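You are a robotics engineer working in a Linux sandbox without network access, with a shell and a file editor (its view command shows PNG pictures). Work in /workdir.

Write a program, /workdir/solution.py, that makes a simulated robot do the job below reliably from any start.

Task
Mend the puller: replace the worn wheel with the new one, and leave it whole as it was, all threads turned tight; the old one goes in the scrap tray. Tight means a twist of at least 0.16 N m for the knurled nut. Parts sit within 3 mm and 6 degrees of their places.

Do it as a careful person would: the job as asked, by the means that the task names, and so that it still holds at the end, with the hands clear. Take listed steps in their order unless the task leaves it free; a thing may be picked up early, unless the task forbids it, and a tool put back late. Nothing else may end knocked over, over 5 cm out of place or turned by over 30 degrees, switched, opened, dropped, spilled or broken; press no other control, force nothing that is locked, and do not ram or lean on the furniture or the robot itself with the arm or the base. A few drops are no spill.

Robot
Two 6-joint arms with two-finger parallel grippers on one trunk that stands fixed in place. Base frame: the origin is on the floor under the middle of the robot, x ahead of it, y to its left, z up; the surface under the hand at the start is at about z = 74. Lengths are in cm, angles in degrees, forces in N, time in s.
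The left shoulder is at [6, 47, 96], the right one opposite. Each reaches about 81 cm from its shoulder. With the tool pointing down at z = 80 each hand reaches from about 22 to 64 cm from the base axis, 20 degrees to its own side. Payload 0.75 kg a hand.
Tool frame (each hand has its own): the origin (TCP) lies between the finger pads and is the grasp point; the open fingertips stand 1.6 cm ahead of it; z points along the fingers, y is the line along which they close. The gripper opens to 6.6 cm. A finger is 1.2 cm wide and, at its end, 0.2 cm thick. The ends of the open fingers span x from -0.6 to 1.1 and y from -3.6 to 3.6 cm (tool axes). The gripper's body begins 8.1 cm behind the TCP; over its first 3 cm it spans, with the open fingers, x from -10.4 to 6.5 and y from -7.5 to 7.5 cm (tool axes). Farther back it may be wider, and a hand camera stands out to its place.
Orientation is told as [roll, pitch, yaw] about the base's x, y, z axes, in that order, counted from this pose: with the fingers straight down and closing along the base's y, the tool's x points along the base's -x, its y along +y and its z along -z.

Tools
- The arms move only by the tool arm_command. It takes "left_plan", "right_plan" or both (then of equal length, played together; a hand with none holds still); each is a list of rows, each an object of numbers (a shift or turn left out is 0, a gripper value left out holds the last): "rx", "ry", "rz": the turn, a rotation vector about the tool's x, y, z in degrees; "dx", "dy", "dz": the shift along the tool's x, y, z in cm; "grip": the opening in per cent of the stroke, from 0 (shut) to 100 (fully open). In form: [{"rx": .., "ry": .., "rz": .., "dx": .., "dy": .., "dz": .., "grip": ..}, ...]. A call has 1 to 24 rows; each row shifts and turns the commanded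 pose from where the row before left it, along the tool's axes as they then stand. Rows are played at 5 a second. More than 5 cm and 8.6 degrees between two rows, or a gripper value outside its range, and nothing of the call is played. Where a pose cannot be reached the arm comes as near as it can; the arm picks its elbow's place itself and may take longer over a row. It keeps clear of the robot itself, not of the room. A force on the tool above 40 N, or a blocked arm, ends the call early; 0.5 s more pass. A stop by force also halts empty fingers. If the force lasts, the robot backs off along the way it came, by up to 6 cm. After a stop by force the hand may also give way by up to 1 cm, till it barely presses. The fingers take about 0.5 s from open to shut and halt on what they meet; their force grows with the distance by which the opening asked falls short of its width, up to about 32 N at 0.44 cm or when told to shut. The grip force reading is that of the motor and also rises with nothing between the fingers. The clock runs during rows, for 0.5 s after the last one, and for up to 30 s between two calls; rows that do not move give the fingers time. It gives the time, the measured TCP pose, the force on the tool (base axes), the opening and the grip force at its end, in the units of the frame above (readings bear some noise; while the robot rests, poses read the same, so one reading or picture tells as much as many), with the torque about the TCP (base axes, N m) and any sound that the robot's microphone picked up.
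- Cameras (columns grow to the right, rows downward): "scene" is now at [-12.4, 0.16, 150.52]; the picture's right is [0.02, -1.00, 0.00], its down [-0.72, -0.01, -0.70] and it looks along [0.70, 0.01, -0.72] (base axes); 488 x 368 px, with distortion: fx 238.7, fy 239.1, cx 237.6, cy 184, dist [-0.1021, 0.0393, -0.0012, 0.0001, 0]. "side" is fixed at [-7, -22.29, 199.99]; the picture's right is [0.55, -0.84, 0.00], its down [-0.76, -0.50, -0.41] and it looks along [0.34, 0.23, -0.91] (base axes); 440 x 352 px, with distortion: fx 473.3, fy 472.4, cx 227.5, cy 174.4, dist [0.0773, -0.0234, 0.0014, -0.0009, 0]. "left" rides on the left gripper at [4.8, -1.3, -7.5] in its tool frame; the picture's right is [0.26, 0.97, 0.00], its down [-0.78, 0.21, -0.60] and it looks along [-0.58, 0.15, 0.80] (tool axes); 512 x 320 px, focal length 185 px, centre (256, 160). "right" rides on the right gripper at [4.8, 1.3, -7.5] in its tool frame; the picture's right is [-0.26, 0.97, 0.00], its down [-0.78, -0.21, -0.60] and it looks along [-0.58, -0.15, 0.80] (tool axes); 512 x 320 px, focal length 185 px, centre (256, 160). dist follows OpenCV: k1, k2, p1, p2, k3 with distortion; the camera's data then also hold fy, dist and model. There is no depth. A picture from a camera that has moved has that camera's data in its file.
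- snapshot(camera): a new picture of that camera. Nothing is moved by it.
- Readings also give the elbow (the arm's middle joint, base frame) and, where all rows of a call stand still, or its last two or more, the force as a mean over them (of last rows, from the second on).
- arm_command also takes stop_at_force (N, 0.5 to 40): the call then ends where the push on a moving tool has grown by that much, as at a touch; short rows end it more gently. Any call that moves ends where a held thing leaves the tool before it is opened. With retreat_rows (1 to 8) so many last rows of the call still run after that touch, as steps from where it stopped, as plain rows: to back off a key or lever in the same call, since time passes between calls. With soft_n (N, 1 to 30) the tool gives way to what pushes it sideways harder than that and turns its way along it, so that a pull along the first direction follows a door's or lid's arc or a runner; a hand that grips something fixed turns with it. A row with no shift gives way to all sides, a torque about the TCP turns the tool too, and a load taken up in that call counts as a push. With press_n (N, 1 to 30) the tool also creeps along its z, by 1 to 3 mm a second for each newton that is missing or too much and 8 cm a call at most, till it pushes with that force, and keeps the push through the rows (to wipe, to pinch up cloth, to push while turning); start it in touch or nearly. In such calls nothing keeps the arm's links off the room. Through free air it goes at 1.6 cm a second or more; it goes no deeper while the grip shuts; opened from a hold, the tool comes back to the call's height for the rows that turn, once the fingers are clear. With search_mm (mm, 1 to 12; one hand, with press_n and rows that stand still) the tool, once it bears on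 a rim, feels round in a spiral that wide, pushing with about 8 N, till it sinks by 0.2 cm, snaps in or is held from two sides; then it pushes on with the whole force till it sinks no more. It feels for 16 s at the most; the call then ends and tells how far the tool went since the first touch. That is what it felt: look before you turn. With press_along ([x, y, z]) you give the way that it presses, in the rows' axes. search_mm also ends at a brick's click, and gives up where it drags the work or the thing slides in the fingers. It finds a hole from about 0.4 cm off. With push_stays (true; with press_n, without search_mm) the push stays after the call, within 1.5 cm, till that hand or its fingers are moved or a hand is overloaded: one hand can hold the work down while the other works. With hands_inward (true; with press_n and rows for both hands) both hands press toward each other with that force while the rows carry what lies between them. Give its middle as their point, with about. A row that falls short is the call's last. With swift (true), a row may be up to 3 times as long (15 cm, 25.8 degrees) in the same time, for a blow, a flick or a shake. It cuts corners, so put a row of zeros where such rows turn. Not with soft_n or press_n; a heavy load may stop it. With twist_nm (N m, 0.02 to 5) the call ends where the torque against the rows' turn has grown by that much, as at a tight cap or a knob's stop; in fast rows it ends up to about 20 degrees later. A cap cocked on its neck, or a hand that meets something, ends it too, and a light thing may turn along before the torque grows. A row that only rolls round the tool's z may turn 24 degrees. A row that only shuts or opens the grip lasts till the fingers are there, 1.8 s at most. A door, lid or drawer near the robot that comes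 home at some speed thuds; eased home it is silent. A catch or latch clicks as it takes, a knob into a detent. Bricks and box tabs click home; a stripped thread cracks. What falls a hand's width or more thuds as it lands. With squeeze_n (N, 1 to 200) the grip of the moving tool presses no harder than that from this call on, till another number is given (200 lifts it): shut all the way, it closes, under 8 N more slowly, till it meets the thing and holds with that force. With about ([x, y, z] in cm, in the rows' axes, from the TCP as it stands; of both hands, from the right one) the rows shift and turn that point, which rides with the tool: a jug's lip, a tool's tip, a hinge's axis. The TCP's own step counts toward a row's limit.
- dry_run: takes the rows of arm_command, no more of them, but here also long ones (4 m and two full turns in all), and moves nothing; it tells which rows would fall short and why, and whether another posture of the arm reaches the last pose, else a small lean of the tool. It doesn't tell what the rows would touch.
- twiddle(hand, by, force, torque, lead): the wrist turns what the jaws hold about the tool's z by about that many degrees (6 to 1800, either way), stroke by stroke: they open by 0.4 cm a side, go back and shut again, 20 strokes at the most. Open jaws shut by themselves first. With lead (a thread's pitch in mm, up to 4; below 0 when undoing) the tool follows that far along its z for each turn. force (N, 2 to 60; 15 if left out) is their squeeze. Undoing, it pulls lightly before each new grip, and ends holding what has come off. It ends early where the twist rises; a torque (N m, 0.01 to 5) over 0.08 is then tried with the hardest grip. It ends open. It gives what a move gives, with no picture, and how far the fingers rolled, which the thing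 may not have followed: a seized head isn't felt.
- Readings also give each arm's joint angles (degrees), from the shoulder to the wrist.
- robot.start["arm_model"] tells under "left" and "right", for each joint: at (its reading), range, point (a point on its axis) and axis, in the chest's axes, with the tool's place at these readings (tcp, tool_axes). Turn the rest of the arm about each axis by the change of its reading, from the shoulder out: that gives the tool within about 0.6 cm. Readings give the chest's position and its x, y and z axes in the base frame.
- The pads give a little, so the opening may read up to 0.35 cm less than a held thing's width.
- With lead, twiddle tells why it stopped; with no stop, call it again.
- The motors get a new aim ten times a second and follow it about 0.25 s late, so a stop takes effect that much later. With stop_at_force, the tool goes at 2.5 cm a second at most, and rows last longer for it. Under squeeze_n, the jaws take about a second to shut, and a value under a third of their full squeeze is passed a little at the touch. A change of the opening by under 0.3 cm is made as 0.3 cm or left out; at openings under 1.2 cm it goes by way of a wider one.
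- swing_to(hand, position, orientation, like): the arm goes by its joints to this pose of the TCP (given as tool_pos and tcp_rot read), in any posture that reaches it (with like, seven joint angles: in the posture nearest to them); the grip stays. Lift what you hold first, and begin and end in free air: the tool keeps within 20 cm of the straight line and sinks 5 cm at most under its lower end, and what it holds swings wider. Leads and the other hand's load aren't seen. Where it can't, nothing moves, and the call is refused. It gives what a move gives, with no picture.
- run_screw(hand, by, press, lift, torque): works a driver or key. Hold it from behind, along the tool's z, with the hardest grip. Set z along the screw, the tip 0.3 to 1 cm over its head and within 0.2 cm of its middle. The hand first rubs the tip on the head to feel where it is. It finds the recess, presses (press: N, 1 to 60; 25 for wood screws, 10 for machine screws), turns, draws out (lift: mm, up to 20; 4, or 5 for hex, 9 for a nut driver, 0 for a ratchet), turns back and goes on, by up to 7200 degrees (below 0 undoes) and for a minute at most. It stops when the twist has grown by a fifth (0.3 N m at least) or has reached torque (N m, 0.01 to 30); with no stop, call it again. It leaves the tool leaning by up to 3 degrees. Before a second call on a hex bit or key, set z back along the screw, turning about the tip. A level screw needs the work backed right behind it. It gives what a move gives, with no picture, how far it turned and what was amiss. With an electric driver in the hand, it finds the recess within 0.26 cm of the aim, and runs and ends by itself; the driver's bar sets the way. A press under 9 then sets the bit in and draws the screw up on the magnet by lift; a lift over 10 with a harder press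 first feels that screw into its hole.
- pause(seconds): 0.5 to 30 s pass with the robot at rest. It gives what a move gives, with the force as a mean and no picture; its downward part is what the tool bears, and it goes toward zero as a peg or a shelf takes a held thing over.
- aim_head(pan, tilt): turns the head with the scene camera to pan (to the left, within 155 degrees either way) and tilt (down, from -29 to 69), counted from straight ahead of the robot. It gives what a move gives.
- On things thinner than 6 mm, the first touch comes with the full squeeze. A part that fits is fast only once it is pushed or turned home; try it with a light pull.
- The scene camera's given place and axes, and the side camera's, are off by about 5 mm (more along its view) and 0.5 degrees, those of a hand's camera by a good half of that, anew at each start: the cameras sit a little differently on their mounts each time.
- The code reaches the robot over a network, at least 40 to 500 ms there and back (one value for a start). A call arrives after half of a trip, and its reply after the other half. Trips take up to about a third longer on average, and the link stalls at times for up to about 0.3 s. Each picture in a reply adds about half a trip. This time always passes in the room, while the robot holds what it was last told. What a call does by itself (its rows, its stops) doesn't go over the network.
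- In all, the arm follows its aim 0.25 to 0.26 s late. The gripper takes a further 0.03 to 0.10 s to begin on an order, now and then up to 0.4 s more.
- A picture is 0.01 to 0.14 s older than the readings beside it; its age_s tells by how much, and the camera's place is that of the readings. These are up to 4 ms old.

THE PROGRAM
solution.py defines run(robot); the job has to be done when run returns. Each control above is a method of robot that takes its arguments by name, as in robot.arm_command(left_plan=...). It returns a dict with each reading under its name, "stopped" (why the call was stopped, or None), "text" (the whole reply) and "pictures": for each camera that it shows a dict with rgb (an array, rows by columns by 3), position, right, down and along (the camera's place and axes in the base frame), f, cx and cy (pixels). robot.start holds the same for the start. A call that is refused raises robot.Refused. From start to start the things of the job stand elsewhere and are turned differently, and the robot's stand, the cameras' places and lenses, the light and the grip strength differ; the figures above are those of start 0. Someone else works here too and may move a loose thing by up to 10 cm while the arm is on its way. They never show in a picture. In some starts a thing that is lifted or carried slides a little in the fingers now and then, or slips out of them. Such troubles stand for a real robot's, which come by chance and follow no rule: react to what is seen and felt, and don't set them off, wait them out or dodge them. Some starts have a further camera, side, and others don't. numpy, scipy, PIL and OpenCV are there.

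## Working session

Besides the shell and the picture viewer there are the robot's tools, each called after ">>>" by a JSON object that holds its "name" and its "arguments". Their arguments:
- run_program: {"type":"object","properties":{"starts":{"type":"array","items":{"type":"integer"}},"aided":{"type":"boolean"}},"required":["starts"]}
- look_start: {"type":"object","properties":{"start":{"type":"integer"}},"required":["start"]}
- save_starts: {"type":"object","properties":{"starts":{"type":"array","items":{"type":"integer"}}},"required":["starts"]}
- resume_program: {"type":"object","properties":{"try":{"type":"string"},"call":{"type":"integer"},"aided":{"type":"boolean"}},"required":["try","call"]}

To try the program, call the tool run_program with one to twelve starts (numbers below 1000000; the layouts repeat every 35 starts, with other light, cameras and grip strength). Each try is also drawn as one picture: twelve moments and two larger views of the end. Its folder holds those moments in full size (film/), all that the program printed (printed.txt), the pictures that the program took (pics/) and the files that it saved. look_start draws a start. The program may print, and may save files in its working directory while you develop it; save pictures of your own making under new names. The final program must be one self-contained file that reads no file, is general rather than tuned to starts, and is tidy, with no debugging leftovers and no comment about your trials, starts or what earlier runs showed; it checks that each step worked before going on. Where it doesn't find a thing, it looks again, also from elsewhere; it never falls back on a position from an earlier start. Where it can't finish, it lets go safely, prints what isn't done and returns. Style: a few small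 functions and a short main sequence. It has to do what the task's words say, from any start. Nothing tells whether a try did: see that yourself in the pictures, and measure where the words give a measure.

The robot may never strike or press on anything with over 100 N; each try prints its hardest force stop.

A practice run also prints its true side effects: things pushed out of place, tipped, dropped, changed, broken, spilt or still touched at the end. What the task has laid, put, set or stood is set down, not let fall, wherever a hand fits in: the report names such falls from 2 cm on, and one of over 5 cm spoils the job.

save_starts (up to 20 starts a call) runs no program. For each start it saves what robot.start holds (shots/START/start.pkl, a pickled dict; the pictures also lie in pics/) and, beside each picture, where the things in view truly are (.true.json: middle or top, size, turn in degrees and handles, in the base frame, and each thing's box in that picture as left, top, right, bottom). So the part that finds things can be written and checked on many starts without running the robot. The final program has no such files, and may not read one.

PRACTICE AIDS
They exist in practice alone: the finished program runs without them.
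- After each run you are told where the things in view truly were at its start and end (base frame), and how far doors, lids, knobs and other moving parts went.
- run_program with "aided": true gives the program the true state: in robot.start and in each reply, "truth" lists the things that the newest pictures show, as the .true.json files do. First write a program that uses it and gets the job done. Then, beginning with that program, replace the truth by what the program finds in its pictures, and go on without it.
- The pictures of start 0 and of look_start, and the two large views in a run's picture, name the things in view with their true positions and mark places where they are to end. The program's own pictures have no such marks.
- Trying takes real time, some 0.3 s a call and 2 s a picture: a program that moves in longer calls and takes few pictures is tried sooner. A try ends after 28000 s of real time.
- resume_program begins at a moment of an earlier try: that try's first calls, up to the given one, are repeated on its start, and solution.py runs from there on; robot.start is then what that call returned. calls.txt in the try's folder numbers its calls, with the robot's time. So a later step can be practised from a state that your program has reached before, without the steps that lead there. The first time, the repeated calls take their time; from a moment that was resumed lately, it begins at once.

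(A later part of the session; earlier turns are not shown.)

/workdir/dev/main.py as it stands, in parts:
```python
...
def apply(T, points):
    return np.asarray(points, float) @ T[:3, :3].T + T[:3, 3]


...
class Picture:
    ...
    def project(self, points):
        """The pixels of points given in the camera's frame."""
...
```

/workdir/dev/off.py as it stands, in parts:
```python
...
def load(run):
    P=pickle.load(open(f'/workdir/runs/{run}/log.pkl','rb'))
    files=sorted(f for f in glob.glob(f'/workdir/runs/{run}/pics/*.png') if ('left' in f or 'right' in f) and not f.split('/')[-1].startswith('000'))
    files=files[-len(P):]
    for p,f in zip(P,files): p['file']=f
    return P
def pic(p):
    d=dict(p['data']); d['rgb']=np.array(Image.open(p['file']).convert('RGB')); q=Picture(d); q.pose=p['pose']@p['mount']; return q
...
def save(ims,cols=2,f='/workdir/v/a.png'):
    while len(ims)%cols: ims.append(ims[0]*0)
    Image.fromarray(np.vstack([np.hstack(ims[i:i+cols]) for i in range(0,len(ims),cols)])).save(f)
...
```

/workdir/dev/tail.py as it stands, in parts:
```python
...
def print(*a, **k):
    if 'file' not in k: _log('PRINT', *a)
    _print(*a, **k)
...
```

>>> {"name": "run_program", "arguments": {"starts": [145,180,117,118,119,120,121,122,123,124,125,126], "aided": true}}

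```text
start 145: the program ran to its end; ended at 671 s after 337 calls; force stops 0; side effects: none; picture: runs/052_start145/film.png
truly, at the start (base frame, cm): wheel middle [42.4, -6.5, 75.1], turned 75.0 degrees; wheel middle [43.5, 5.5, 83.1], turned -90.0 degrees; toothed pulley middle [43.5, 5.5, 85.2], turned -90.0 degrees; knurled nut middle [43.5, 5.5, 87.3], turned -90.0 degrees; worn wheel middle [43.5, 5.5, 78.5], turned -90.0 degrees; scrap tray top [34.8, 20.8, 74.4], turned -173.0 degrees; binding thread cone middle [33.5, -24.2, 82.4], turned -40.0 degrees; binding thread cone middle [46.0, -24.2, 82.4], turned 10.0 degrees; scrap tray middle [34.8, 20.8, 75.5], turned -173.0 degrees; binding thread cone middle [58.5, -24.2, 82.4], turned -90.0 degrees; square post middle [55.0, -34.7, 86.6], turned -90.0 degrees; square post middle [61.0, -34.7, 86.6], turned -90.0 degrees; puller leaflet middle [68.8, 6.7, 87.3], turned -91.0 degrees; post holder middle [58.0, -34.7, 75.6], turned 0.0 degrees
truly, at the end (base frame, cm): wheel middle [43.5, 5.6, 78.5], turned 123.0 degrees; spacer sleeve middle [43.5, 5.5, 80.8], turned -80.0 degrees; wheel middle [43.5, 5.5, 83.1], turned -116.0 degrees; toothed pulley middle [43.5, 5.5, 85.2], turned -103.0 degrees; knurled nut middle [43.5, 5.5, 87.4], turned 147.0 degrees; worn wheel middle [34.1, 20.7, 75.5], turned 21.0 degrees; scrap tray top [34.9, 20.7, 74.4], turned -173.0 degrees; binding thread cone middle [33.5, -24.2, 82.4], turned -40.0 degrees; binding thread cone middle [46.0, -24.2, 82.4], turned 10.0 degrees; square post middle [55.0, -34.7, 86.6], turned -90.0 degrees; scrap tray middle [34.9, 20.7, 75.5], turned -173.0 degrees; thread guide bar middle [32.0, -53.2, 75.8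], turned -90.0 degrees; bar rest middle [32.0, -53.2, 74.7], turned -90.0 degrees; square post middle [61.0, -34.7, 86.6], turned -90.0 degrees; binding thread cone middle [58.5, -24.2, 82.4], turned -90.0 degrees; thread stand foot middle [45.0, -53.2, 79.7], turned -90.0 degrees
truly, parts that move: door lever turns from 0 (shut) to 40 (open) degrees: -0 at the start, -0 to -0 on the way, -0 at the end
Setback: the tray is not where it was.
The puller is mended and the worn wheel lies in the scrap tray.

start 180: the program ran to its end; ended at 539 s after 330 calls; force stops 0; side effects: none; picture: runs/052_start180/film.png
truly, at the start (base frame, cm): wheel middle [42.4, -6.5, 75.1], turned 75.0 degrees; wheel middle [43.5, 5.5, 83.1], turned -90.0 degrees; toothed pulley middle [43.5, 5.5, 85.2], turned -90.0 degrees; knurled nut middle [43.5, 5.5, 87.3], turned -90.0 degrees; worn wheel middle [43.5, 5.5, 78.5], turned -90.0 degrees; scrap tray top [34.8, 20.8, 74.4], turned -173.0 degrees; binding thread cone middle [33.5, -24.2, 82.4], turned -40.0 degrees; binding thread cone middle [46.0, -24.2, 82.4], turned 10.0 degrees; scrap tray middle [34.8, 20.8, 75.5], turned -173.0 degrees; binding thread cone middle [58.5, -24.2, 82.4], turned -90.0 degrees; square post middle [55.0, -34.7, 86.6], turned -90.0 degrees; puller leaflet middle [68.8, 6.7, 87.3], turned -91.0 degrees; square post middle [61.0, -34.7, 86.6], turned -90.0 degrees
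truly, at the end (base frame, cm): wheel middle [43.5, 5.5, 78.5], turned 125.0 degrees; spacer sleeve middle [43.5, 5.5, 80.8], turned -87.0 degrees; wheel middle [43.5, 5.5, 83.1], turned -104.0 degrees; toothed pulley middle [43.5, 5.5, 85.3], turned -88.0 degrees; knurled nut middle [43.5, 5.5, 87.3], turned 122.0 degrees; worn wheel middle [34.5, 20.2, 75.5], turned -128.0 degrees; scrap tray top [34.8, 20.8, 74.4], turned -172.0 degrees; binding thread cone middle [33.5, -24.2, 82.4], turned -40.0 degrees; binding thread cone middle [46.0, -24.2, 82.4], turned 10.0 degrees; square post middle [55.0, -34.7, 86.6], turned -90.0 degrees; scrap tray middle [34.8, 20.8, 75.5], turned -172.0 degrees; thread guide bar middle [32.0, -53.2, 75.8], turned -90.0 degrees; bar rest middle [32.0, -53.2, 74.7], turned -90.0 degrees; square post middle [61.0, -34.7, 86.6], turned -90.0 degrees; binding thread cone middle [58.5, -24.2, 82.4], turned -90.0 degrees; thread stand foot middle [45.0, -53.2, 79.7], turned -90.0 degrees
truly, parts that move: door lever turns from 0 (shut) to 40 (open) degrees: -0 at the start, -0 to -0 on the way, -0 at the end
The puller is mended and the worn wheel lies in the scrap tray.

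start 117: the program ran to its end; ended at 634 s after 330 calls; force stops 0; side effects: none; picture: runs/052_start117/film.png
truly, at the start (base frame, cm): wheel middle [31.6, 20.0, 75.1], turned -45.0 degrees; wheel middle [43.5, 5.5, 83.1], turned -90.0 degrees; toothed pulley middle [43.5, 5.5, 85.2], turned -90.0 degrees; knurled nut middle [43.5, 5.5, 87.3], turned -90.0 degrees; worn wheel middle [43.5, 5.5, 78.5], turned -90.0 degrees; scrap tray top [44.5, -9.7, 74.4], turned -90.0 degrees; binding thread cone middle [33.5, -24.2, 82.4], turned -40.0 degrees; binding thread cone middle [46.0, -24.2, 82.4], turned 10.0 degrees; scrap tray middle [44.5, -9.7, 75.5], turned -90.0 degrees; binding thread cone middle [58.5, -24.2, 82.4], turned -90.0 degrees; square post middle [55.0, -34.7, 86.6], turned -90.0 degrees; square post middle [61.0, -34.7, 86.6], turned -90.0 degrees; puller leaflet middle [67.8, 4.6, 87.3], turned -97.0 degrees; post holder middle [58.0, -34.7, 75.6], turned 0.0 degrees
truly, at the end (base frame, cm): wheel middle [43.5, 5.5, 78.5], turned 43.0 degrees; spacer sleeve middle [43.5, 5.5, 80.8], turned -95.0 degrees; wheel middle [43.5, 5.5, 83.1], turned -105.0 degrees; toothed pulley middle [43.5, 5.6, 85.2], turned -90.0 degrees; knurled nut middle [43.5, 5.5, 87.4], turned 58.0 degrees; worn wheel middle [44.7, -9.3, 75.5], turned -161.0 degrees; scrap tray top [44.5, -9.7, 74.4], turned -90.0 degrees; binding thread cone middle [33.5, -24.2, 82.4], turned -40.0 degrees; binding thread cone middle [46.0, -24.2, 82.4], turned 10.0 degrees; square post middle [55.0, -34.7, 86.6], turned -90.0 degrees; thread guide bar middle [32.0, -53.2, 75.8], turned -90.0 degrees; bar rest middle [32.0, -53.2, 74.7], turned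 -90.0 degrees; square post middle [61.0, -34.7, 86.6], turned -90.0 degrees; binding thread cone middle [58.5, -24.2, 82.4], turned -90.0 degrees; thread stand foot middle [45.0, -53.2, 79.7], turned -90.0 degrees
The puller is mended and the worn wheel lies in the scrap tray.

start 118: the program ran to its end; ended at 644 s after 403 calls; force stops 0; side effects: none; picture: runs/052_start118/film.png
truly, at the start (base frame, cm): wheel middle [45.3, 13.3, 75.1], turned -21.0 degrees; wheel middle [38.5, 0.5, 83.1], turned -90.0 degrees; toothed pulley middle [38.5, 0.5, 85.2], turned -90.0 degrees; knurled nut middle [38.5, 0.5, 87.3], turned -90.0 degrees; worn wheel middle [38.5, 0.5, 78.5], turned -90.0 degrees; scrap tray top [39.5, -14.7, 74.4], turned -90.0 degrees; binding thread cone middle [28.5, -29.2, 82.4], turned -40.0 degrees; binding thread cone middle [41.0, -29.2, 82.4], turned 10.0 degrees; scrap tray middle [39.5, -14.7, 75.5], turned -90.0 degrees; binding thread cone middle [53.5, -29.2, 82.4], turned -90.0 degrees; square post middle [50.0, -39.7, 86.6], turned -90.0 degrees; square post middle [56.0, -39.7, 86.6], turned -90.0 degrees; puller leaflet middle [66.6, -1.1, 87.3], turned -94.0 degrees; door lever middle [71.4, 41.1, 102.1], turned to -0.0 degrees (shut 0.0, open 40.0); post holder middle [53.0, -39.7, 75.6], turned 0.0 degrees
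truly, at the end (base frame, cm): wheel middle [38.5, 0.5, 78.5], turned -23.0 degrees; spacer sleeve middle [38.5, 0.5, 80.8], turned -93.0 degrees; wheel middle [38.5, 0.5, 83.1], turned -89.0 degrees; toothed pulley middle [38.5, 0.5, 85.2], turned -144.0 degrees; knurled nut middle [35.9, 14.2, 75.0], turned -98.0 degrees; worn wheel middle [39.9, -14.4, 75.5], turned -114.0 degrees; scrap tray top [39.6, -14.6, 74.4], turned -90.0 degrees; binding thread cone middle [28.5, -29.2, 82.4], turned -40.0 degrees; binding thread cone middle [41.0, -29.2, 82.4], turned 10.0 degrees; square post middle [50.0, -39.7, 86.6], turned -90.0 degrees; square post middle [56.0, -39.7, 86.6], turned -90.0 degrees; binding thread cone middle [53.5, -29.2, 82.4], turned -90.0 degrees; scrap tray middle [39.6, -14.6, 75.5], turned -90.0 degrees; thread guide bar middle [27.0, -58.2, 75.8], turned -90.0 degrees; bar rest middle [27.0, -58.2, 74.7], turned -90.0 degrees; post holder middle [53.0, -39.7, 75.6], turned 0.0 degrees
truly, parts that move: door lever turns from 0 (shut) to 40 (open) degrees: -0 at the start, -0 to -0 on the way, -0 at the end
Setback: the pulley slipped out of the fingers.
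Setback: the nut slipped out of the fingers.
Setback: the nut did not catch the thread.
Setback: the nut did not catch the thread.
Setback: the nut did not catch the thread.
Setback: the nut did not catch the thread.
Setback: the nut did not catch the thread.
Setback: the nut did not catch the thread.
Stopped: the nut could not be moved. Not done: install the nut

start 119: the program ran to its end; ended at 683 s after 335 calls; force stops 0; side effects: none; picture: runs/052_start119/film.png
truly, at the start (base frame, cm): wheel middle [38.0, 18.4, 75.1], turned 82.0 degrees; wheel middle [43.5, 5.5, 83.1], turned -90.0 degrees; toothed pulley middle [43.5, 5.5, 85.2], turned -90.0 degrees; knurled nut middle [43.5, 5.5, 87.3], turned -90.0 degrees; worn wheel middle [43.5, 5.5, 78.5], turned -90.0 degrees; scrap tray top [44.5, -9.7, 74.4], turned -90.0 degrees; binding thread cone middle [33.5, -24.2, 82.4], turned -40.0 degrees; binding thread cone middle [46.0, -24.2, 82.4], turned 10.0 degrees; scrap tray middle [44.5, -9.7, 75.5], turned -90.0 degrees; binding thread cone middle [58.5, -24.2, 82.4], turned -90.0 degrees; square post middle [55.0, -34.7, 86.6], turned -90.0 degrees
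truly, at the end (base frame, cm): wheel middle [43.5, 5.5, 78.5], turned 106.0 degrees; spacer sleeve middle [43.5, 5.5, 80.8], turned -5.0 degrees; wheel middle [43.5, 5.5, 83.1], turned -90.0 degrees; toothed pulley middle [43.5, 5.5, 85.2], turned -88.0 degrees; knurled nut middle [43.5, 5.5, 87.4], turned 128.0 degrees; worn wheel middle [44.5, -9.6, 75.5], turned -124.0 degrees; scrap tray top [44.6, -9.6, 74.4], turned -90.0 degrees; binding thread cone middle [33.5, -24.2, 82.4], turned -40.0 degrees; binding thread cone middle [46.0, -24.2, 82.4], turned 10.0 degrees; square post middle [55.0, -34.7, 86.6], turned -90.0 degrees; thread guide bar middle [32.0, -53.2, 75.8], turned -90.0 degrees; square post middle [61.0, -34.7, 86.6], turned -90.0 degrees; bar rest middle [32.0, -53.2, 74.7], turned -90.0 degrees; binding thread cone middle [58.5, -24.2, 82.4], turned -90.0 degrees; thread stand foot middle [45.0, -53.2, 79.7], turned -90.0 degrees
The puller is mended and the worn wheel lies in the scrap tray.

start 120: the program ran to its end; ended at 665 s after 327 calls; force stops 0; side effects: none; picture: runs/052_start120/film.png
truly, at the start (base frame, cm): wheel middle [32.1, 18.7, 75.1], turned -45.0 degrees; wheel middle [43.5, 5.5, 83.1], turned -90.0 degrees; toothed pulley middle [43.5, 5.5, 85.2], turned -90.0 degrees; knurled nut middle [43.5, 5.5, 87.3], turned -90.0 degrees; worn wheel middle [43.5, 5.5, 78.5], turned -90.0 degrees; scrap tray top [44.5, -9.7, 74.4], turned -90.0 degrees; binding thread cone middle [33.5, -24.2, 82.4], turned -40.0 degrees; binding thread cone middle [46.0, -24.2, 82.4], turned 10.0 degrees; scrap tray middle [44.5, -9.7, 75.5], turned -90.0 degrees; binding thread cone middle [58.5, -24.2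, 82.4], turned -90.0 degrees; square post middle [55.0, -34.7, 86.6], turned -90.0 degrees; puller leaflet middle [65.8, 6.9, 87.3], turned -91.0 degrees; square post middle [61.0, -34.7, 86.6], turned -90.0 degrees; post holder middle [58.0, -34.7, 75.6], turned 0.0 degrees
truly, at the end (base frame, cm): wheel middle [43.5, 5.5, 78.5], turned 44.0 degrees; spacer sleeve middle [43.5, 5.5, 80.8], turned -81.0 degrees; wheel middle [43.5, 5.5, 83.1], turned -90.0 degrees; toothed pulley middle [43.5, 5.5, 85.2], turned -88.0 degrees; knurled nut middle [43.5, 5.5, 87.3], turned 135.0 degrees; worn wheel middle [44.2, -9.4, 75.5], turned -146.0 degrees; scrap tray top [44.7, -9.6, 74.4], turned -90.0 degrees; binding thread cone middle [33.5, -24.2, 82.4], turned -40.0 degrees; binding thread cone middle [46.0, -24.2, 82.4], turned 10.0 degrees; square post middle [55.0, -34.7, 86.6], turned -90.0 degrees; thread guide bar middle [32.0, -53.2, 75.8], turned -90.0 degrees; bar rest middle [32.0, -53.2, 74.7], turned -90.0 degrees; square post middle [61.0, -34.7, 86.6], turned -90.0 degrees; binding thread cone middle [58.5, -24.2, 82.4], turned -90.0 degrees; thread stand foot middle [45.0, -53.2, 79.7], turned -90.0 degrees
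The puller is mended and the worn wheel lies in the scrap tray.

start 121: the program ran to its end; ended at 664 s after 369 calls; force stops 0; side effects: none; picture: runs/052_start121/film.png
truly, at the start (base frame, cm): wheel middle [30.5, 1.8, 75.1], turned 163.0 degrees; wheel middle [43.5, 10.5, 83.1], turned -90.0 degrees; toothed pulley middle [43.5, 10.5, 85.2], turned -90.0 degrees; knurled nut middle [43.5, 10.5, 87.3], turned -90.0 degrees; worn wheel middle [43.5, 10.5, 78.5], turned -90.0 degrees; scrap tray top [44.5, -4.7, 74.4], turned -90.0 degrees; binding thread cone middle [33.5, -19.2, 82.4], turned -40.0 degrees; binding thread cone middle [46.0, -19.2, 82.4], turned 10.0 degrees; scrap tray middle [44.5, -4.7, 75.5], turned -90.0 degrees; binding thread cone middle [58.5, -19.2, 82.4], turned -90.0 degrees; square post middle [55.0, -29.7, 86.6], turned -90.0 degrees; square post middle [61.0, -29.7, 86.6], turned -90.0 degrees; puller leaflet middle [65.2, 10.0, 87.3], turned -95.0 degrees; post holder middle [58.0, -29.7, 75.6], turned 0.0 degrees
truly, at the end (base frame, cm): wheel middle [43.5, 10.5, 78.5], turned 167.0 degrees; spacer sleeve middle [43.5, 10.6, 80.8], turned -152.0 degrees; wheel middle [43.5, 10.5, 83.1], turned -111.0 degrees; toothed pulley middle [43.5, 10.6, 85.2], turned -75.0 degrees; knurled nut middle [43.5, 10.5, 87.3], turned 147.0 degrees; worn wheel middle [45.2, -4.5, 75.5], turned -52.0 degrees; scrap tray top [44.5, -4.7, 74.4], turned -90.0 degrees; binding thread cone middle [33.5, -19.2, 82.4], turned -40.0 degrees; binding thread cone middle [46.0, -19.2, 82.4], turned 10.0 degrees; square post middle [55.0, -29.7, 86.6], turned -90.0 degrees; thread guide bar middle [32.0, -48.2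, 75.8], turned -90.0 degrees; bar rest middle [32.0, -48.2, 74.7], turned -90.0 degrees; square post middle [61.0, -29.7, 86.6], turned -90.0 degrees; thread stand foot middle [45.0, -48.2, 79.7], turned -90.0 degrees; binding thread cone middle [58.5, -19.2, 82.4], turned -90.0 degrees
truly, parts that move: door lever turns from 0 (shut) to 40 (open) degrees: -0 at the start, -0 to -0 on the way, -0 at the end
Setback: the sleeve slipped out of the fingers.
Setback: the tray is not where it was.
Setback: the tray is not where it was.
Setback: the wheel is not where it was.
The puller is mended and the worn wheel lies in the scrap tray.

start 122: the program ran to its end; ended at 558 s after 332 calls; force stops 0; side effects: none; picture: runs/052_start122/film.png
truly, at the start (base frame, cm): wheel middle [31.4, 15.1, 75.1], turned 12.0 degrees; wheel middle [43.5, 5.5, 83.1], turned -90.0 degrees; toothed pulley middle [43.5, 5.5, 85.2], turned -90.0 degrees; knurled nut middle [43.5, 5.5, 87.3], turned -90.0 degrees; worn wheel middle [43.5, 5.5, 78.5], turned -90.0 degrees; scrap tray top [44.5, -9.7, 74.4], turned -90.0 degrees; binding thread cone middle [33.5, -24.2, 82.4], turned -40.0 degrees; binding thread cone middle [46.0, -24.2, 82.4], turned 10.0 degrees; scrap tray middle [44.5, -9.7, 75.5], turned -90.0 degrees; binding thread cone middle [58.5, -24.2, 82.4], turned -90.0 degrees; square post middle [55.0, -34.7, 86.6], turned -90.0 degrees; puller leaflet middle [65.9, 5.8, 87.3], turned -92.0 degrees; square post middle [61.0, -34.7, 86.6], turned -90.0 degrees
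truly, at the end (base frame, cm): wheel middle [43.5, 5.5, 78.5], turned -16.0 degrees; spacer sleeve middle [43.5, 5.5, 80.8], turned -85.0 degrees; wheel middle [43.5, 5.5, 83.1], turned -90.0 degrees; toothed pulley middle [43.5, 5.5, 85.2], turned -87.0 degrees; knurled nut middle [43.5, 5.5, 87.4], turned 144.0 degrees; worn wheel middle [44.6, -9.7, 75.5], turned -146.0 degrees; scrap tray top [44.6, -9.6, 74.4], turned -90.0 degrees; binding thread cone middle [33.5, -24.2, 82.4], turned -40.0 degrees; binding thread cone middle [46.0, -24.2, 82.4], turned 10.0 degrees; square post middle [55.0, -34.7, 86.6], turned -90.0 degrees; thread guide bar middle [32.0, -53.2, 75.8], turned -90.0 degrees; bar rest middle [32.0, -53.2, 74.7], turned -90.0 degrees; square post middle [61.0, -34.7, 86.6], turned -90.0 degrees; binding thread cone middle [58.5, -24.2, 82.4], turned -90.0 degrees; thread stand foot middle [45.0, -53.2, 79.7], turned -90.0 degrees
truly, parts that move: door lever turns from 0 (shut) to 40 (open) degrees: -0 at the start, -0 to -0 on the way, -0 at the end
The puller is mended and the worn wheel lies in the scrap tray.

start 123: the program ran to its end; ended at 683 s after 349 calls; force stops 0; side effects: none; picture: runs/052_start123/film.png
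truly, at the start (base frame, cm): wheel middle [36.1, 10.7, 75.1], turned 179.0 degrees; spacer sleeve middle [38.5, -4.5, 80.8], turned -90.0 degrees; wheel middle [38.5, -4.5, 83.1], turned -90.0 degrees; toothed pulley middle [38.5, -4.5, 85.2], turned -90.0 degrees; knurled nut middle [38.5, -4.5, 87.3], turned -90.0 degrees; worn wheel middle [38.5, -4.5, 78.5], turned -90.0 degrees; scrap tray top [39.5, -19.7, 74.4], turned -90.0 degrees; binding thread cone middle [28.5, -34.2, 82.4], turned -40.0 degrees; scrap tray middle [39.5, -19.7, 75.5], turned -90.0 degrees; binding thread cone middle [41.0, -34.2, 82.4], turned 10.0 degrees; puller leaflet middle [57.2, -3.9, 87.3], turned -90.0 degrees; binding thread cone middle [53.5, -34.2, 82.4], turned -90.0 degrees; square post middle [50.0, -44.7, 86.6], turned -90.0 degrees; square post middle [56.0, -44.7, 86.6], turned -90.0 degrees
truly, at the end (base frame, cm): wheel middle [38.5, -4.5, 78.5], turned 154.0 degrees; spacer sleeve middle [38.5, -4.5, 80.8], turned -49.0 degrees; wheel middle [38.5, -4.5, 83.1], turned -76.0 degrees; toothed pulley middle [38.5, -4.5, 85.2], turned -79.0 degrees; knurled nut middle [38.5, -4.5, 87.3], turned 70.0 degrees; worn wheel middle [39.6, -19.3, 75.5], turned -116.0 degrees; scrap tray top [39.6, -19.6, 74.4], turned -90.0 degrees; binding thread cone middle [28.5, -34.2, 82.4], turned -40.0 degrees; binding thread cone middle [41.0, -34.2, 82.4], turned 10.0 degrees; square post middle [50.0, -44.7, 86.6], turned -90.0 degrees; binding thread cone middle [53.5, -34.2, 82.4], turned -90.0 degrees; square post middle [56.0, -44.7, 86.6], turned -90.0 degrees; scrap tray middle [39.6, -19.6, 75.5], turned -90.0 degrees; door lever middle [71.4, 36.1, 102.1], turned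 to -0.0 degrees (shut 0.0, open 40.0)
truly, parts that move: door lever turns from 0 (shut) to 40 (open) degrees: -0 at the start, -0 to -0 on the way, -0 at the end
Setback: the sleeve is not where it was.
The puller is mended and the worn wheel lies in the scrap tray.

start 124: the program ran to its end; ended at 576 s after 333 calls; force stops 0; side effects: none; picture: runs/052_start124/film.png
truly, at the start (base frame, cm): wheel middle [40.9, 13.5, 75.1], turned -174.0 degrees; wheel middle [38.5, 0.5, 83.1], turned -90.0 degrees; toothed pulley middle [38.5, 0.5, 85.2], turned -90.0 degrees; knurled nut middle [38.5, 0.5, 87.3], turned -90.0 degrees; worn wheel middle [38.5, 0.5, 78.5], turned -90.0 degrees; scrap tray top [39.5, -14.7, 74.4], turned -90.0 degrees; binding thread cone middle [28.5, -29.2, 82.4], turned -40.0 degrees; binding thread cone middle [41.0, -29.2, 82.4], turned 10.0 degrees; scrap tray middle [39.5, -14.7, 75.5], turned -90.0 degrees; binding thread cone middle [53.5, -29.2, 82.4], turned -90.0 degrees; square post middle [50.0, -39.7, 86.6], turned -90.0 degrees; puller leaflet middle [64.9, 0.7, 87.3], turned -88.0 degrees; square post middle [56.0, -39.7, 86.6], turned -90.0 degrees; post holder middle [53.0, -39.7, 75.6], turned 0.0 degrees
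truly, at the end (base frame, cm): wheel middle [38.5, 0.5, 78.5], turned -110.0 degrees; spacer sleeve middle [38.5, 0.5, 80.8], turned -82.0 degrees; wheel middle [38.5, 0.5, 83.1], turned -110.0 degrees; toothed pulley middle [38.5, 0.5, 85.2], turned -43.0 degrees; knurled nut middle [38.5, 0.5, 87.4], turned 141.0 degrees; worn wheel middle [39.9, -14.5, 75.5], turned -114.0 degrees; scrap tray top [39.7, -14.6, 74.4], turned -90.0 degrees; binding thread cone middle [28.5, -29.2, 82.4], turned -40.0 degrees; binding thread cone middle [41.0, -29.2, 82.4], turned 10.0 degrees; square post middle [50.0, -39.7, 86.6], turned -90.0 degrees; square post middle [56.0, -39.7, 86.6], turned -90.0 degrees; binding thread cone middle [53.5, -29.2, 82.4], turned -90.0 degrees; scrap tray middle [39.7, -14.6, 75.5], turned -90.0 degrees; thread guide bar middle [27.0, -58.2, 75.8], turned -90.0 degrees; bar rest middle [27.0, -58.2, 74.7], turned -90.0 degrees; post holder middle [53.0, -39.7, 75.6], turned 0.0 degrees
truly, parts that move: door lever turns from 0 (shut) to 40 (open) degrees: -0 at the start, -0 to -0 on the way, -0 at the end
The puller is mended and the worn wheel lies in the scrap tray.

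start 125: the program ran to its end; ended at 567 s after 323 calls; force stops 0; side effects: none; picture: runs/052_start125/film.png
truly, at the start (base frame, cm): wheel middle [31.4, 12.5, 75.1], turned 115.0 degrees; wheel middle [43.5, 15.5, 83.1], turned -90.0 degrees; toothed pulley middle [43.5, 15.5, 85.2], turned -90.0 degrees; knurled nut middle [43.5, 15.5, 87.3], turned -90.0 degrees; worn wheel middle [43.5, 15.5, 78.5], turned -90.0 degrees; scrap tray top [44.5, 0.3, 74.4], turned -90.0 degrees; binding thread cone middle [33.5, -14.2, 82.4], turned -40.0 degrees; binding thread cone middle [46.0, -14.2, 82.4], turned 10.0 degrees; scrap tray middle [44.5, 0.3, 75.5], turned -90.0 degrees; puller leaflet middle [65.8, 14.6, 87.3], turned -82.0 degrees; binding thread cone middle [58.5, -14.2, 82.4], turned -90.0 degrees; square post middle [55.0, -24.7, 86.6], turned -90.0 degrees; door lever middle [76.4, 56.1, 102.1], turned to -0.0 degrees (shut 0.0, open 40.0); square post middle [61.0, -24.7, 86.6], turned -90.0 degrees
truly, at the end (base frame, cm): wheel middle [43.5, 15.5, 78.5], turned 8.0 degrees; spacer sleeve middle [43.5, 15.5, 80.8], turned -97.0 degrees; wheel middle [43.5, 15.5, 83.1], turned -115.0 degrees; toothed pulley middle [43.5, 15.5, 85.2], turned -91.0 degrees; knurled nut middle [43.5, 15.5, 87.4], turned 155.0 degrees; worn wheel middle [44.4, 1.5, 75.5], turned -23.0 degrees; scrap tray top [44.5, 0.7, 74.4], turned -89.0 degrees; binding thread cone middle [33.5, -14.2, 82.4], turned -40.0 degrees; thread guide bar middle [32.0, -43.2, 75.8], turned -90.0 degrees; square post middle [55.0, -24.7, 86.6], turned -90.0 degrees; bar rest middle [32.0, -43.2, 74.7], turned -90.0 degrees; binding thread cone middle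 [46.0, -14.2, 82.4], turned 10.0 degrees; thread stand foot middle [45.0, -43.2, 79.7], turned -90.0 degrees; square post middle [61.0, -24.7, 86.6], turned -90.0 degrees
truly, parts that move: door lever turns from 0 (shut) to 40 (open) degrees: -0 at the start, -0 to -0 on the way, -0 at the end
The puller is mended and the worn wheel lies in the scrap tray.

start 126: the program ran to its end; ended at 564 s after 332 calls; force stops 0; side effects: none; picture: runs/052_start126/film.png
truly, at the start (base frame, cm): wheel middle [43.3, 17.5, 75.1], turned 14.0 degrees; wheel middle [43.5, 5.5, 83.1], turned -90.0 degrees; toothed pulley middle [43.5, 5.5, 85.2], turned -90.0 degrees; knurled nut middle [43.5, 5.5, 87.3], turned -90.0 degrees; worn wheel middle [43.5, 5.5, 78.5], turned -90.0 degrees; scrap tray top [44.5, -9.7, 74.4], turned -90.0 degrees; binding thread cone middle [33.5, -24.2, 82.4], turned -40.0 degrees; binding thread cone middle [46.0, -24.2, 82.4], turned 10.0 degrees; scrap tray middle [44.5, -9.7, 75.5], turned -90.0 degrees; puller leaflet middle [67.0, 3.9, 87.3], turned -87.0 degrees; binding thread cone middle [58.5, -24.2, 82.4], turned -90.0 degrees; square post middle [55.0, -34.7, 86.6], turned -90.0 degrees
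truly, at the end (base frame, cm): wheel middle [43.5, 5.5, 78.5], turned 84.0 degrees; spacer sleeve middle [43.5, 5.5, 80.8], turned -82.0 degrees; wheel middle [43.5, 5.5, 83.1], turned -75.0 degrees; toothed pulley middle [43.5, 5.5, 85.2], turned -88.0 degrees; knurled nut middle [43.5, 5.5, 87.3], turned 119.0 degrees; worn wheel middle [45.2, -9.5, 75.5], turned -147.0 degrees; scrap tray top [44.6, -9.6, 74.4], turned -90.0 degrees; binding thread cone middle [33.5, -24.2, 82.4], turned -40.0 degrees; binding thread cone middle [46.0, -24.2, 82.4], turned 10.0 degrees; square post middle [55.0, -34.7, 86.6], turned -90.0 degrees; thread guide bar middle [32.0, -53.2, 75.8], turned -90.0 degrees; square post middle [61.0, -34.7, 86.6], turned -90.0 degrees; bar rest middle [32.0, -53.2, 74.7], turned -90.0 degrees; binding thread cone middle [58.5, -24.2, 82.4], turned -90.0 degrees; thread stand foot middle [45.0, -53.2, 79.7], turned -90.0 degrees
The puller is mended and the worn wheel lies in the scrap tray.
```

```bash
cd /workdir && awk '/== pick_up left  nut/{f=1} f' runs/052_start118/log.txt | grep -vE "match|plan " | cut -c1-165 | head -130
```

```text
276  428 == pick_up left  nut 0 0
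277  432    l move [-2.96 16.42 13.32] miss [ 0.08  0.04 -0.2 ] 0.5 F [ 1.4 -1.1  1.5] w 6.57
278  432    fit_part nut -> ([35.45 16.76 74.  ],0.84)
278  432    fit_part nut -> ([35.49 16.94 74.19],0.93)
279  433    l move [-2.92 16.34  6.32] miss [ 0.14 -0.03 -0.09] 0.2 F [ 1.9 -0.1  1.9] w 6.57
280  433    fit_part nut -> ([35.43 16.79 74.01],0.81)
280  433    fit_part nut -> ([35.53 16.89 74.09],0.84)
281  434    l move [-2.93 16.38  3.82] miss [-0.06 -0.04  0.02] 0.2 F [ 0.8 -0.7  2.8] w 6.57
282  436    l move [-2.93 16.38  2.32] miss [-0.21  0.12 -0.08] 0.6 F [-3.7  3.4  0.7] w 6.57
283  438    grip 0 3.69 33.2
284  439    l move [-3.04 16.46  5.19] miss [-0.17  0.09 -0.39] 0.8 F [ 0.6  0.4 -4.6] w 3.69
284  439 == start_nut left  [38.36  0.42 88.62]
285  442    !! ['heard: thud', 'stopped in row 12 (left hand): the held thing left the tool; the commanded pose is now the measured one']
285  442 PRINT Setback: the nut slipped out of the fingers.
285  442 == recover  nut
286  444    grip 100 6.6 0.0
287  445    l move [-1.63  2.1  23.21] miss [-0.07  0.1  -0.58] 0.6 F [-7.   8.9 -2.4] w 6.60
288  447    l move [-3.52  5.05 22.54] miss [-0.14 -0.08 -0.53] 0.8 F [ 5.2 -7.4  0.5] w 6.60
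289  447    TRUE knurled nut [-3.7 10.   0. ] tilt 180 yaw -67.0
289  447    fit9 share 0.91 [-0.37  0.38  0.    0.55  0.02  0.12 -0.06 -0.06  0.2 ]
289  447    fit_part nut -> ([38.34  0.39 86.69],0.44)
289  447    fit_part nut -> ([38.37  0.43 86.25],0.44)
289  447    height_on_shaft nut -> None
290  449    l move [-6.49  2.36 22.2 ] miss [0.09 0.05 0.48] 0.6 F [-3.1  6.3 -1.4] w 6.60
291  449    fit9 share 0.87 [-0.28 -0.05  0.06  0.33 -0.1   0.16  0.04 -0.02  0.02]
291  449    fit_part nut -> ([38.36  0.41 86.72],0.33)
291  449    fit_part nut -> ([38.35  0.41 86.27],0.43)
291  449    height_on_shaft nut -> None
292  453    l move [ 0.    6.91 22.2 ] miss [-0.01  0.02 -0.07] 0.4 F [-3.4  3.9 -1.2] w 6.60
293  453    fit9 share 0.90 [ 0.63 -0.02  0.12 -0.81 -0.02 -0.37  0.02 -0.01 -0.02]
293  453    fit_part nut -> ([38.37  0.42 86.77],0.35)
293  453    fit_part nut -> ([38.37  0.42 85.93],0.45)
293  453    height_on_shaft nut -> None
293  453 == search  nut
294  456    l move [-5.13  7.15 23.34] miss [-0.11 -0.07 -0.27] 0.7 F [ 3.2 -3.8 -1.3] w 6.60
295  456    fit_part nut -> ([34.66 10.52 73.99],0.88)
295  456    fit_part nut -> ([34.64 10.67 74.1 ],0.90)
295  456    fit_part nut -> ([34.8  10.46 75.99],0.85)
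295  456    fit_part nut -> ([34.77 10.47 76.18],0.87)
295  456    fit_part nut -> ([41.52  3.71 74.82],0.22)
295  456    fit_part nut -> ([41.25  3.84 75.25],0.29)
295  456    fit_part nut -> ([41.86  3.45 76.83],0.24)
295  456    fit_part nut -> ([41.61  3.67 77.31],0.28)
295  456    fit_part nut -> ([38.04  3.57 74.81],0.34)
295  456    fit_part nut -> ([38.64  3.41 75.29],0.46)
295  456    fit_part nut -> ([38.37  2.74 76.83],0.53)
295  456    fit_part nut -> ([38.25  2.86 77.2 ],0.55)
295  456    fit_part nut -> ([33.96 -2.3  76.58],0.59)
295  456    fit_part nut -> ([33.92 -1.88 76.58],0.55)
295  456    fit_part nut -> ([33.95 -1.27 76.58],0.40)
295  456    fit_part nut -> ([33.51 -0.66 76.58],0.39)
295  456    fit_part nut -> ([33.41 -0.49 76.58],0.42)
295  456    fit_part nut -> ([33.34 -1.06 76.59],0.38)
295  456    fit_part nut -> ([32.97 -1.76 76.6 ],0.37)
295  456    fit_part nut -> ([32.45 -1.49 76.59],0.47)
295  456    fit_part nut -> ([32.01 -2.32 76.59],0.58)
295  456    fit_part nut -> ([32.02 -2.36 76.58],0.55)
295  456    fit_part nut -> ([31.7  -2.64 76.58],0.55)
295  456    fit_part nut -> ([32.5  -3.11 76.58],0.41)
295  456    fit_part nut -> ([33.13 -3.49 76.59],0.41)
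295  456    fit_part nut -> ([33.32 -4.05 76.6 ],0.37)
295  456    fit_part nut -> ([33.8  -4.12 76.59],0.35)
295  456    fit_part nut -> ([34.37 -3.46 76.59],0.41)
295  456    fit_part nut -> ([33.68 -2.96 76.58],0.47)
295  456    fit_part nut -> ([33.81 -2.88 76.58],0.45)
295  456    fit_part nut -> ([44.4   5.11 76.64],0.37)
295  456    fit_part nut -> ([44.1   6.04 76.62],0.45)
295  456    fit_part nut -> ([43.79  7.   76.62],0.43)
295  456    fit_part nut -> ([43.06  7.44 76.61],0.35)
295  456    fit_part nut -> ([41.85  6.89 76.6 ],0.50)
295  456    fit_part nut -> ([40.82  7.52 76.58],0.62)
295  456    fit_part nut -> ([41.06  6.7  76.6 ],0.40)
295  456    fit_part nut -> ([43.06  6.72 76.65],0.45)
295  456    fit_part nut -> ([41.94  5.56 76.64],0.37)
295  456    fit_part nut -> ([42.52  5.31 76.65],0.47)
295  456    fit_part nut -> ([42.6   5.27 76.64],0.45)
295  456    fit_part nut -> ([41.4   6.14 76.6 ],0.54)
295  456    fit_part nut -> ([41.03  6.36 76.58],0.46)
295  456    fit_part nut -> ([41.3   4.83 76.6 ],0.52)
295  456    fit_part nut -> ([41.46  4.61 76.59],0.50)
295  456    fit_part nut -> ([41.67  5.06 76.59],0.48)
295  456    fit_part nut -> ([43.89  4.19 76.63],0.41)
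295  456    fit_part nut -> ([44.56  5.01 76.64],0.45)
295  456    fit_part nut -> ([34.14  4.86 76.61],0.45)
295  456    fit_part nut -> ([34.15  5.46 76.61],0.42)
295  456    fit_part nut -> ([33.98  5.05 76.62],0.40)
295  456    fit_part nut -> ([34.12  6.79 76.61],0.40)
295  456    fit_part nut -> ([34.15  7.17 76.61],0.38)
295  456    fit_part nut -> ([33.49  6.79 76.62],0.42)
295  456    fit_part nut -> ([33.26  6.69 76.62],0.36)
295  456    fit_part nut -> ([32.48  6.17 76.62],0.36)
295  456    fit_part nut -> ([32.25  5.5  76.61],0.47)
295  456    fit_part nut -> ([32.03  4.62 76.62],0.48)
295  456    fit_part nut -> ([31.83  3.98 76.61],0.39)
295  456    fit_part nut -> ([31.56  3.63 76.61],0.41)
295  456    fit_part nut -> ([33.31  4.84 76.61],0.37)
295  456    fit_part nut -> ([33.82  4.61 76.61],0.38)
295  456    fit_part nut -> ([33.96  4.46 76.62],0.39)
295  456    fit_part nut -> ([34.39  4.44 76.61],0.32)
295  456    fit_part nut -> ([34.59  4.73 76.61],0.38)
295  456    fit_part nut -> ([34.16  5.31 76.6 ],0.47)
295  456    discern nut -> [34.66 10.52 73.99]
296  461    l move [-5.64 10.87 13.23] miss [ 0.19 -0.06  0.35] 0.9 F [ 0.7 -0.5  3.3] w 6.60
297  461    fit_part nut -> ([34.53 10.62 73.98],0.78)
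297  461    fit_part nut -> ([34.53 10.56 74.04],0.76)
297  461    fit_part nut -> ([34.78 10.57 76.02],0.76)
297  461    fit_part nut -> ([34.69 10.62 76.37],0.79)
297  461    fit_part nut -> ([33.92 11.3  74.  ],0.38)
297  461    fit_part nut -> ([33.38 11.35 74.26],0.44)
297  461    fit_part nut -> ([34.08 10.97 76.  ],0.51)
297  461    fit_part nut -> ([34.12 10.99 76.41],0.48)
297  461    fit_part nut -> ([34.57  7.04 74.  ],0.44)
297  461    fit_part nut -> ([34.64  7.03 74.27],0.42)
297  461    fit_part nut -> ([34.84  8.61 75.99],0.42)
297  461    fit_part nut -> ([34.93  8.51 76.35],0.39)
297  461    fit_part nut -> ([35.7  10.67 75.78],0.61)
297  461    fit_part nut -> ([35.61 11.03 75.79],0.61)
297  461    fit_part nut -> ([35.23 11.49 75.82],0.59)
297  461    fit_part nut -> ([34.93 11.94 75.82],0.60)
297  461    fit_part nut -> ([34.76 11.93 75.81],0.62)
297  461    fit_part nut -> ([34.2  11.79 75.81],0.52)
297  461    fit_part nut -> ([33.74 11.72 75.81],0.57)
297  461    fit_part nut -> ([33.34 11.73 75.83],0.51)
297  461    fit_part nut -> ([33.42 11.05 75.82],0.52)
297  461    fit_part nut -> ([33.02 10.72 75.81],0.54)
297  461    fit_part nut -> ([33.14 10.29 75.81],0.49)
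297  461    fit_part nut -> ([33.31  9.45 75.81],0.48)
297  461    fit_part nut -> ([33.62  9.21 75.83],0.51)
297  461    fit_part nut -> ([34.19 10.33 75.82],0.47)
297  461    fit_part nut -> ([34.6   9.38 75.82],0.50)
```

```bash
cd /workdir && awk '$1>=297 && $1<=330' runs/052_start118/log.txt | grep -vE "match|plan " | awk '!($1==297 && /fit_part/)' | cut -c1-150 | head -64; cd dev; cat > t76.py <<'E'
from off import *
P={p['n']:p for p in load('052_start118')}
ims=[]
for n,c in ((295,(34.66,10.5,75)),(297,(34.6,10.6,75)),(278,(35.45,16.76,75)),(280,(35.45,16.76,75))):
    q=pic(P[n]); uv=q.project(apply(inv(q.pose),np.array(c,float))).astype(int); r=45
    im=np.pad(q.rgb.astype(np.uint8),((r,r),(r,r),(0,0)))[uv[1]:uv[1]+2*r,uv[0]:uv[0]+2*r]
    ims.append(cv2.resize(im,None,fx=4,fy=4,interpolation=cv2.INTER_CUBIC))
save(ims,4)
print(sorted(P)[-24:])
E
python3 t76.py
```

```text
297  461    discern nut -> [34.53 10.62 73.98]
297  461 == pick_up left  nut 0 30
298  465    l move [-3.84 10.2  13.32] miss [-0.07 -0.04 -0.06] 0.1 F [ 0.9 -0.7  1.8] w 6.60
299  465    fit_part nut -> ([34.66 10.59 73.99],0.82)
299  465    fit_part nut -> ([34.65 10.71 74.19],0.80)
300  467    l move [-3.71 10.17  6.32] miss [0.01 0.01 0.09] 0.1 F [ 0.4 -0.7  1.9] w 6.60
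301  467    fit_part nut -> ([34.5  10.56 73.92],0.74)
301  467    fit_part nut -> ([34.41 10.6  73.91],0.78)
302  468    l move [-3.86 10.14  3.82] miss [ 0.11 -0.   -0.  ] 0.2 F [ 0.7 -0.6  2.1] w 6.60
303  470    l move [-3.86 10.14  2.32] miss [0.04 0.04 0.02] 0.2 F [ 0.3 -0.7  2.5] w 6.60
304  472    grip 0 3.66 32.3
305  473    l move [-3.82 10.16  5.32] miss [-0.18  0.14 -0.56] 1.1 F [ 2.9 -2.1 -4.8] w 3.66
305  473 == start_nut left  [38.36  0.42 88.62]
306  477    l move [-0.21  2.45 19.82] miss [-0.13  0.09  0.39] 0.7 F [-4.3  5.4 -2.3] w 3.66
307  477    TRUE knurled nut [-0.4  2.7 18.1] tilt 178 yaw -131.0
307  477    held est [-0.32  2.55 17.89] load [0.03 0.   2.32]
307  477    fit_part nut -> ([37.94  2.97 91.84],0.55)
307  477    fit_part nut -> ([38.06  2.73 91.32],0.76)
307  477    fit9 share 0.83 [-0.02  0.03  0.05 -0.    0.04  0.34 -0.02  0.01 -0.02]
308  479    l move [ 0.05  0.21 19.44] miss [ 0.09 -0.15  0.24] 1.2 F [-3.5  5.  -2.6] w 3.66
309  479    TRUE knurled nut [ 0.1  0.2 17.6] tilt 178 yaw -131.0
309  479    held est [ 0.13 -0.2  16.79] load [-0.2  -0.01  2.89]
309  479    fit_part nut -> ([38.5   0.22 90.79],0.73)
309  479    fit_part nut -> ([38.53  0.17 90.71],0.76)
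309  479    fit9 share 0.85 [-0.23  0.23 -0.3   0.18  0.01 -0.25 -0.17  0.15 -0.01]
310  480    l move [ 0.05  0.21 18.25] miss [-0.03  0.11 -0.26] 0.2 F [-2.9  3.7 -1.9] w 3.66
311  481    l move [ 0.05  0.21 17.4 ] miss [ 0.06 -0.02  0.24] 0.3 F [-3.8  6.2 -0.9] w 3.66
312  483    l move [ 0.05  0.21 16.4 ] miss [-0.03 -0.05  0.44] 0.2 F [ 2.1 -1.8  1. ] w 3.66
313  486    push 6 rose -2.60 at [-0.01  0.2  14.24] F [ 0.6 -0.7  7.5]
314  488    roll 111 [0.19, 0.03, 0.07] [7.9, -10.1, 7.3] j6 -139.4 z 88.41
315  492    push -7 rose 1.18 at [ 0.21 -0.05 15.44] F [ 2.4 -3.5 -8.4]
316  494    push 4 rose -0.58 at [ 0.2  -0.04 14.86] F [ 10.  -14.    2.8]
316  494 PRINT Setback: the nut did not catch the thread.
316  494 == recover  nut
317  495    l move [ 0.2  -0.04 19.5 ] miss [-0.4   0.43 -1.28] 1.0 F [ 1.6 -2.6 -3.6] w 3.66
318  496    grip 0 3.66 32.6
320  504    l move [-3.54  5.04 22.54] miss [-0.06 -0.04  0.3 ] 0.8 F [ 5.9 -8.2 -1.4] w 3.66
321  504    TRUE knurled nut [-3.4  4.7 20.9] tilt 175 yaw -103.0
321  504    held est [-3.14  4.31 20.05] load [-0.2  -0.01  2.9 ]
321  504    fit_part nut -> ([35.33  4.65 94.09],0.53)
321  504    fit_part nut -> ([35.38  4.64 94.76],0.79)
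321  504    fit9 share 0.89 [ 0.04  0.31 -0.87  0.07  0.56  0.39  0.03  0.07  0.04]
321  504 == start_nut left  [38.36  0.42 88.62]
322  506    l move [ 0.62  0.98 20.01] miss [ 0.14 -0.2   0.82] 10.2 F [-2.5  3.1 -0.4] w 3.66
323  506    TRUE knurled nut [ 0.7  0.8 18.7] tilt 173 yaw -133.0
323  506    held est [ 0.96  0.26 18.59] load [-0.51  0.06  2.25]
323  506    fit_part nut -> ([39.31  0.66 92.61],0.66)
323  506    fit_part nut -> ([39.29  0.7  92.41],0.62)
323  506    fit9 share 0.89 [-0.   -0.01  0.14  0.07 -0.18  0.15 -0.04  0.03 -0.01]
324  508    l move [ 0.06  0.2  18.83] miss [-0.14  0.01 -0.2 ] 9.7 F [ 1.  -1.7  1.7] w 3.66
325  508    TRUE knurled nut [ 0.   0.2 16.6] tilt 172 yaw -134.0
325  508    held est [ 0.08 -0.3  16.4 ] load [-0.53  0.05  2.23]
325  508    fit_part nut -> ([38.44  0.12 90.41],0.64)
325  508    fit_part nut -> ([38.42  0.17 90.25],0.61)
325  508    fit9 share 0.87 [-0.06 -0.03  0.09  0.03 -0.19 -0.02 -0.02  0.03 -0.  ]
326  509    l move [ 0.06  0.18 17.63] miss [-0.09 -0.   -0.05] 9.4 F [-6.   9.  -1.9] w 3.66
327  510    l move [ 0.06  0.18 16.78] miss [ 0.05  0.05 -0.03] 8.5 F [-6.4 10.1 -1.9] w 3.66
328  512    l move [ 0.06  0.18 15.78] miss [0.1  0.03 0.42] 8.4 F [-4.9  6.5  4.3] w 3.66
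329  515    push 6 rose -0.02 at [ 0.21  0.1  16.17] F [-1.5  2.   7.4]
330  516    roll 112 [0.01, 0.12, 0.04] [3.9, -5.3, 8.3] j6 -139.7 z 90.25
[293, 295, 297, 299, 301, 307, 309, 321, 323, 325, 336, 338, 340, 351, 353, 355, 366, 368, 370, 381, 383, 385, 395, 400]
```

View /workdir/v/a.png

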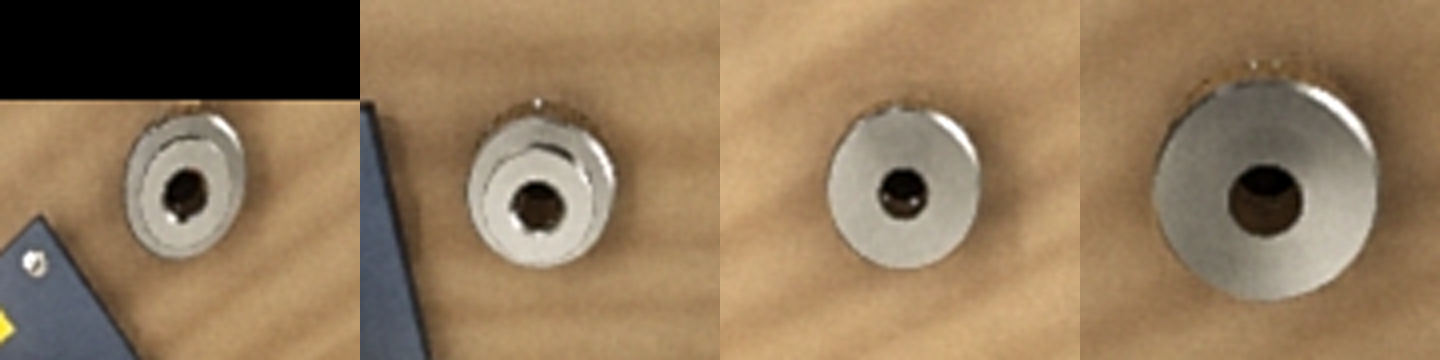

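```bash
cd /workdir/dev; cat > t77.py <<'E'
from off import *
import os
out=[]
for d in sorted(glob.glob('/workdir/runs/0[2-9]*_*')):
    run=os.path.basename(d)
    try: P=load(run)
    except Exception: continue
    for p in P:
        if 'file' not in p or 'mount' not in p: continue
        T=[t for t in p['truth'] or [] if t['name']=='knurled nut' and 'centre' in t]
        if not T: continue
        t=T[0]; cam=p['pose']@p['mount']
        held=p['held']=='nut'
        if t['centre'][2]>76.2 and not held: continue
        if 25<t['tilt']<155: continue
        try: c0=pickle.loads(list(pickle.load(open(d+'/ck.pkl','rb')).values())[-1])[3]
        except Exception: continue
        if c0 is None: continue
        c=np.array(t['centre'])+np.r_[(p['puller'][:3,3]-c0)[:2],0]
        x=apply(inv(cam),c); uv=185*x[:2]/x[2]+(256,160)
        if x[2]<3 or norm(x)>33 or not (25<uv[0]<487 and 25<uv[1]<295): continue
        out.append(dict(run=run,n=p['n'],file=p['file'],data=p['data'],pose=cam,mount=p['mount'],width=p['width'],held=p['held'],load=p['load'],hand=p['pose'],c=c,down=t['tilt']>90,dist=norm(x),uv=uv))
pickle.dump(out,open('t77.pkl','wb'))
import collections
print(collections.Counter((x['held']=='nut',x['down']) for x in out))
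print([(x['run'],x['n'],int(x['dist']),x['held']) for x in out if x['down']])
ims=[]
for x in [x for x in out if x['down']][:40]:
    r=int(185*2.8/x['dist']); uv=x['uv'].astype(int)
    im=np.pad(np.array(Image.open(x['file']).convert('RGB')),((r,r),(r,r),(0,0)))[uv[1]:uv[1]+2*r,uv[0]:uv[0]+2*r]
    ims.append(cv2.resize(im,(150,150),interpolation=cv2.INTER_CUBIC))
save(ims,10)
E
python3 t77.py
```

```text
Counter({(False, False): 1358, (True, False): 375, (True, True): 24, (False, True): 20})
[('025_start27', 266, 28, None), ('025_start27', 268, 32, None), ('025_start27', 269, 32, None), ('025_start27', 273, 29, None), ('025_start27', 275, 19, None), ('025_start27', 277, 12, None), ('025_start27', 281, 28, None), ('025_start27', 283, 20, None), ('025_start27', 285, 12, None), ('025_start27', 291, 8, 'nut'), ('025_start27', 311, 9, 'nut'), ('025_start27', 313, 10, 'nut'), ('025_start27', 323, 10, 'nut'), ('025_start27', 325, 9, 'nut'), ('025_start27', 327, 10, 'nut'), ('039_start54', 200, 20, None), ('039_start54', 202, 20, None), ('039_start54', 204, 13, None), ('041_start55', 174, 20, None), ('041_start55', 176, 20, None), ('041_start55', 178, 13, None), ('052_start118', 291, 30, None), ('052_start118', 297, 20, None), ('052_start118', 299, 20, None), ('052_start118', 301, 13, None), ('052_start118', 307, 9, 'nut'), ('052_start118', 309, 9, 'nut'), ('052_start118', 321, 9, 'nut'), ('052_start118', 323, 9, 'nut'), ('052_start118', 325, 9, 'nut'), ('052_start118', 336, 10, 'nut'), ('052_start118', 338, 10, 'nut'), ('052_start118', 340, 9, 'nut'), ('052_start118', 351, 10, 'nut'), ('052_start118', 353, 10, 'nut'), ('052_start118', 355, 9, 'nut'), ('052_start118', 366, 10, 'nut'), ('052_start118', 368, 10, 'nut'), ('052_start118', 370, 10, 'nut'), ('052_start118', 381, 10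, 'nut'), ('052_start118', 383, 10, 'nut'), ('052_start118', 385, 10, 'nut'), ('052_start118', 395, 10, 'nut'), ('052_start118', 400, 16, None)]
```

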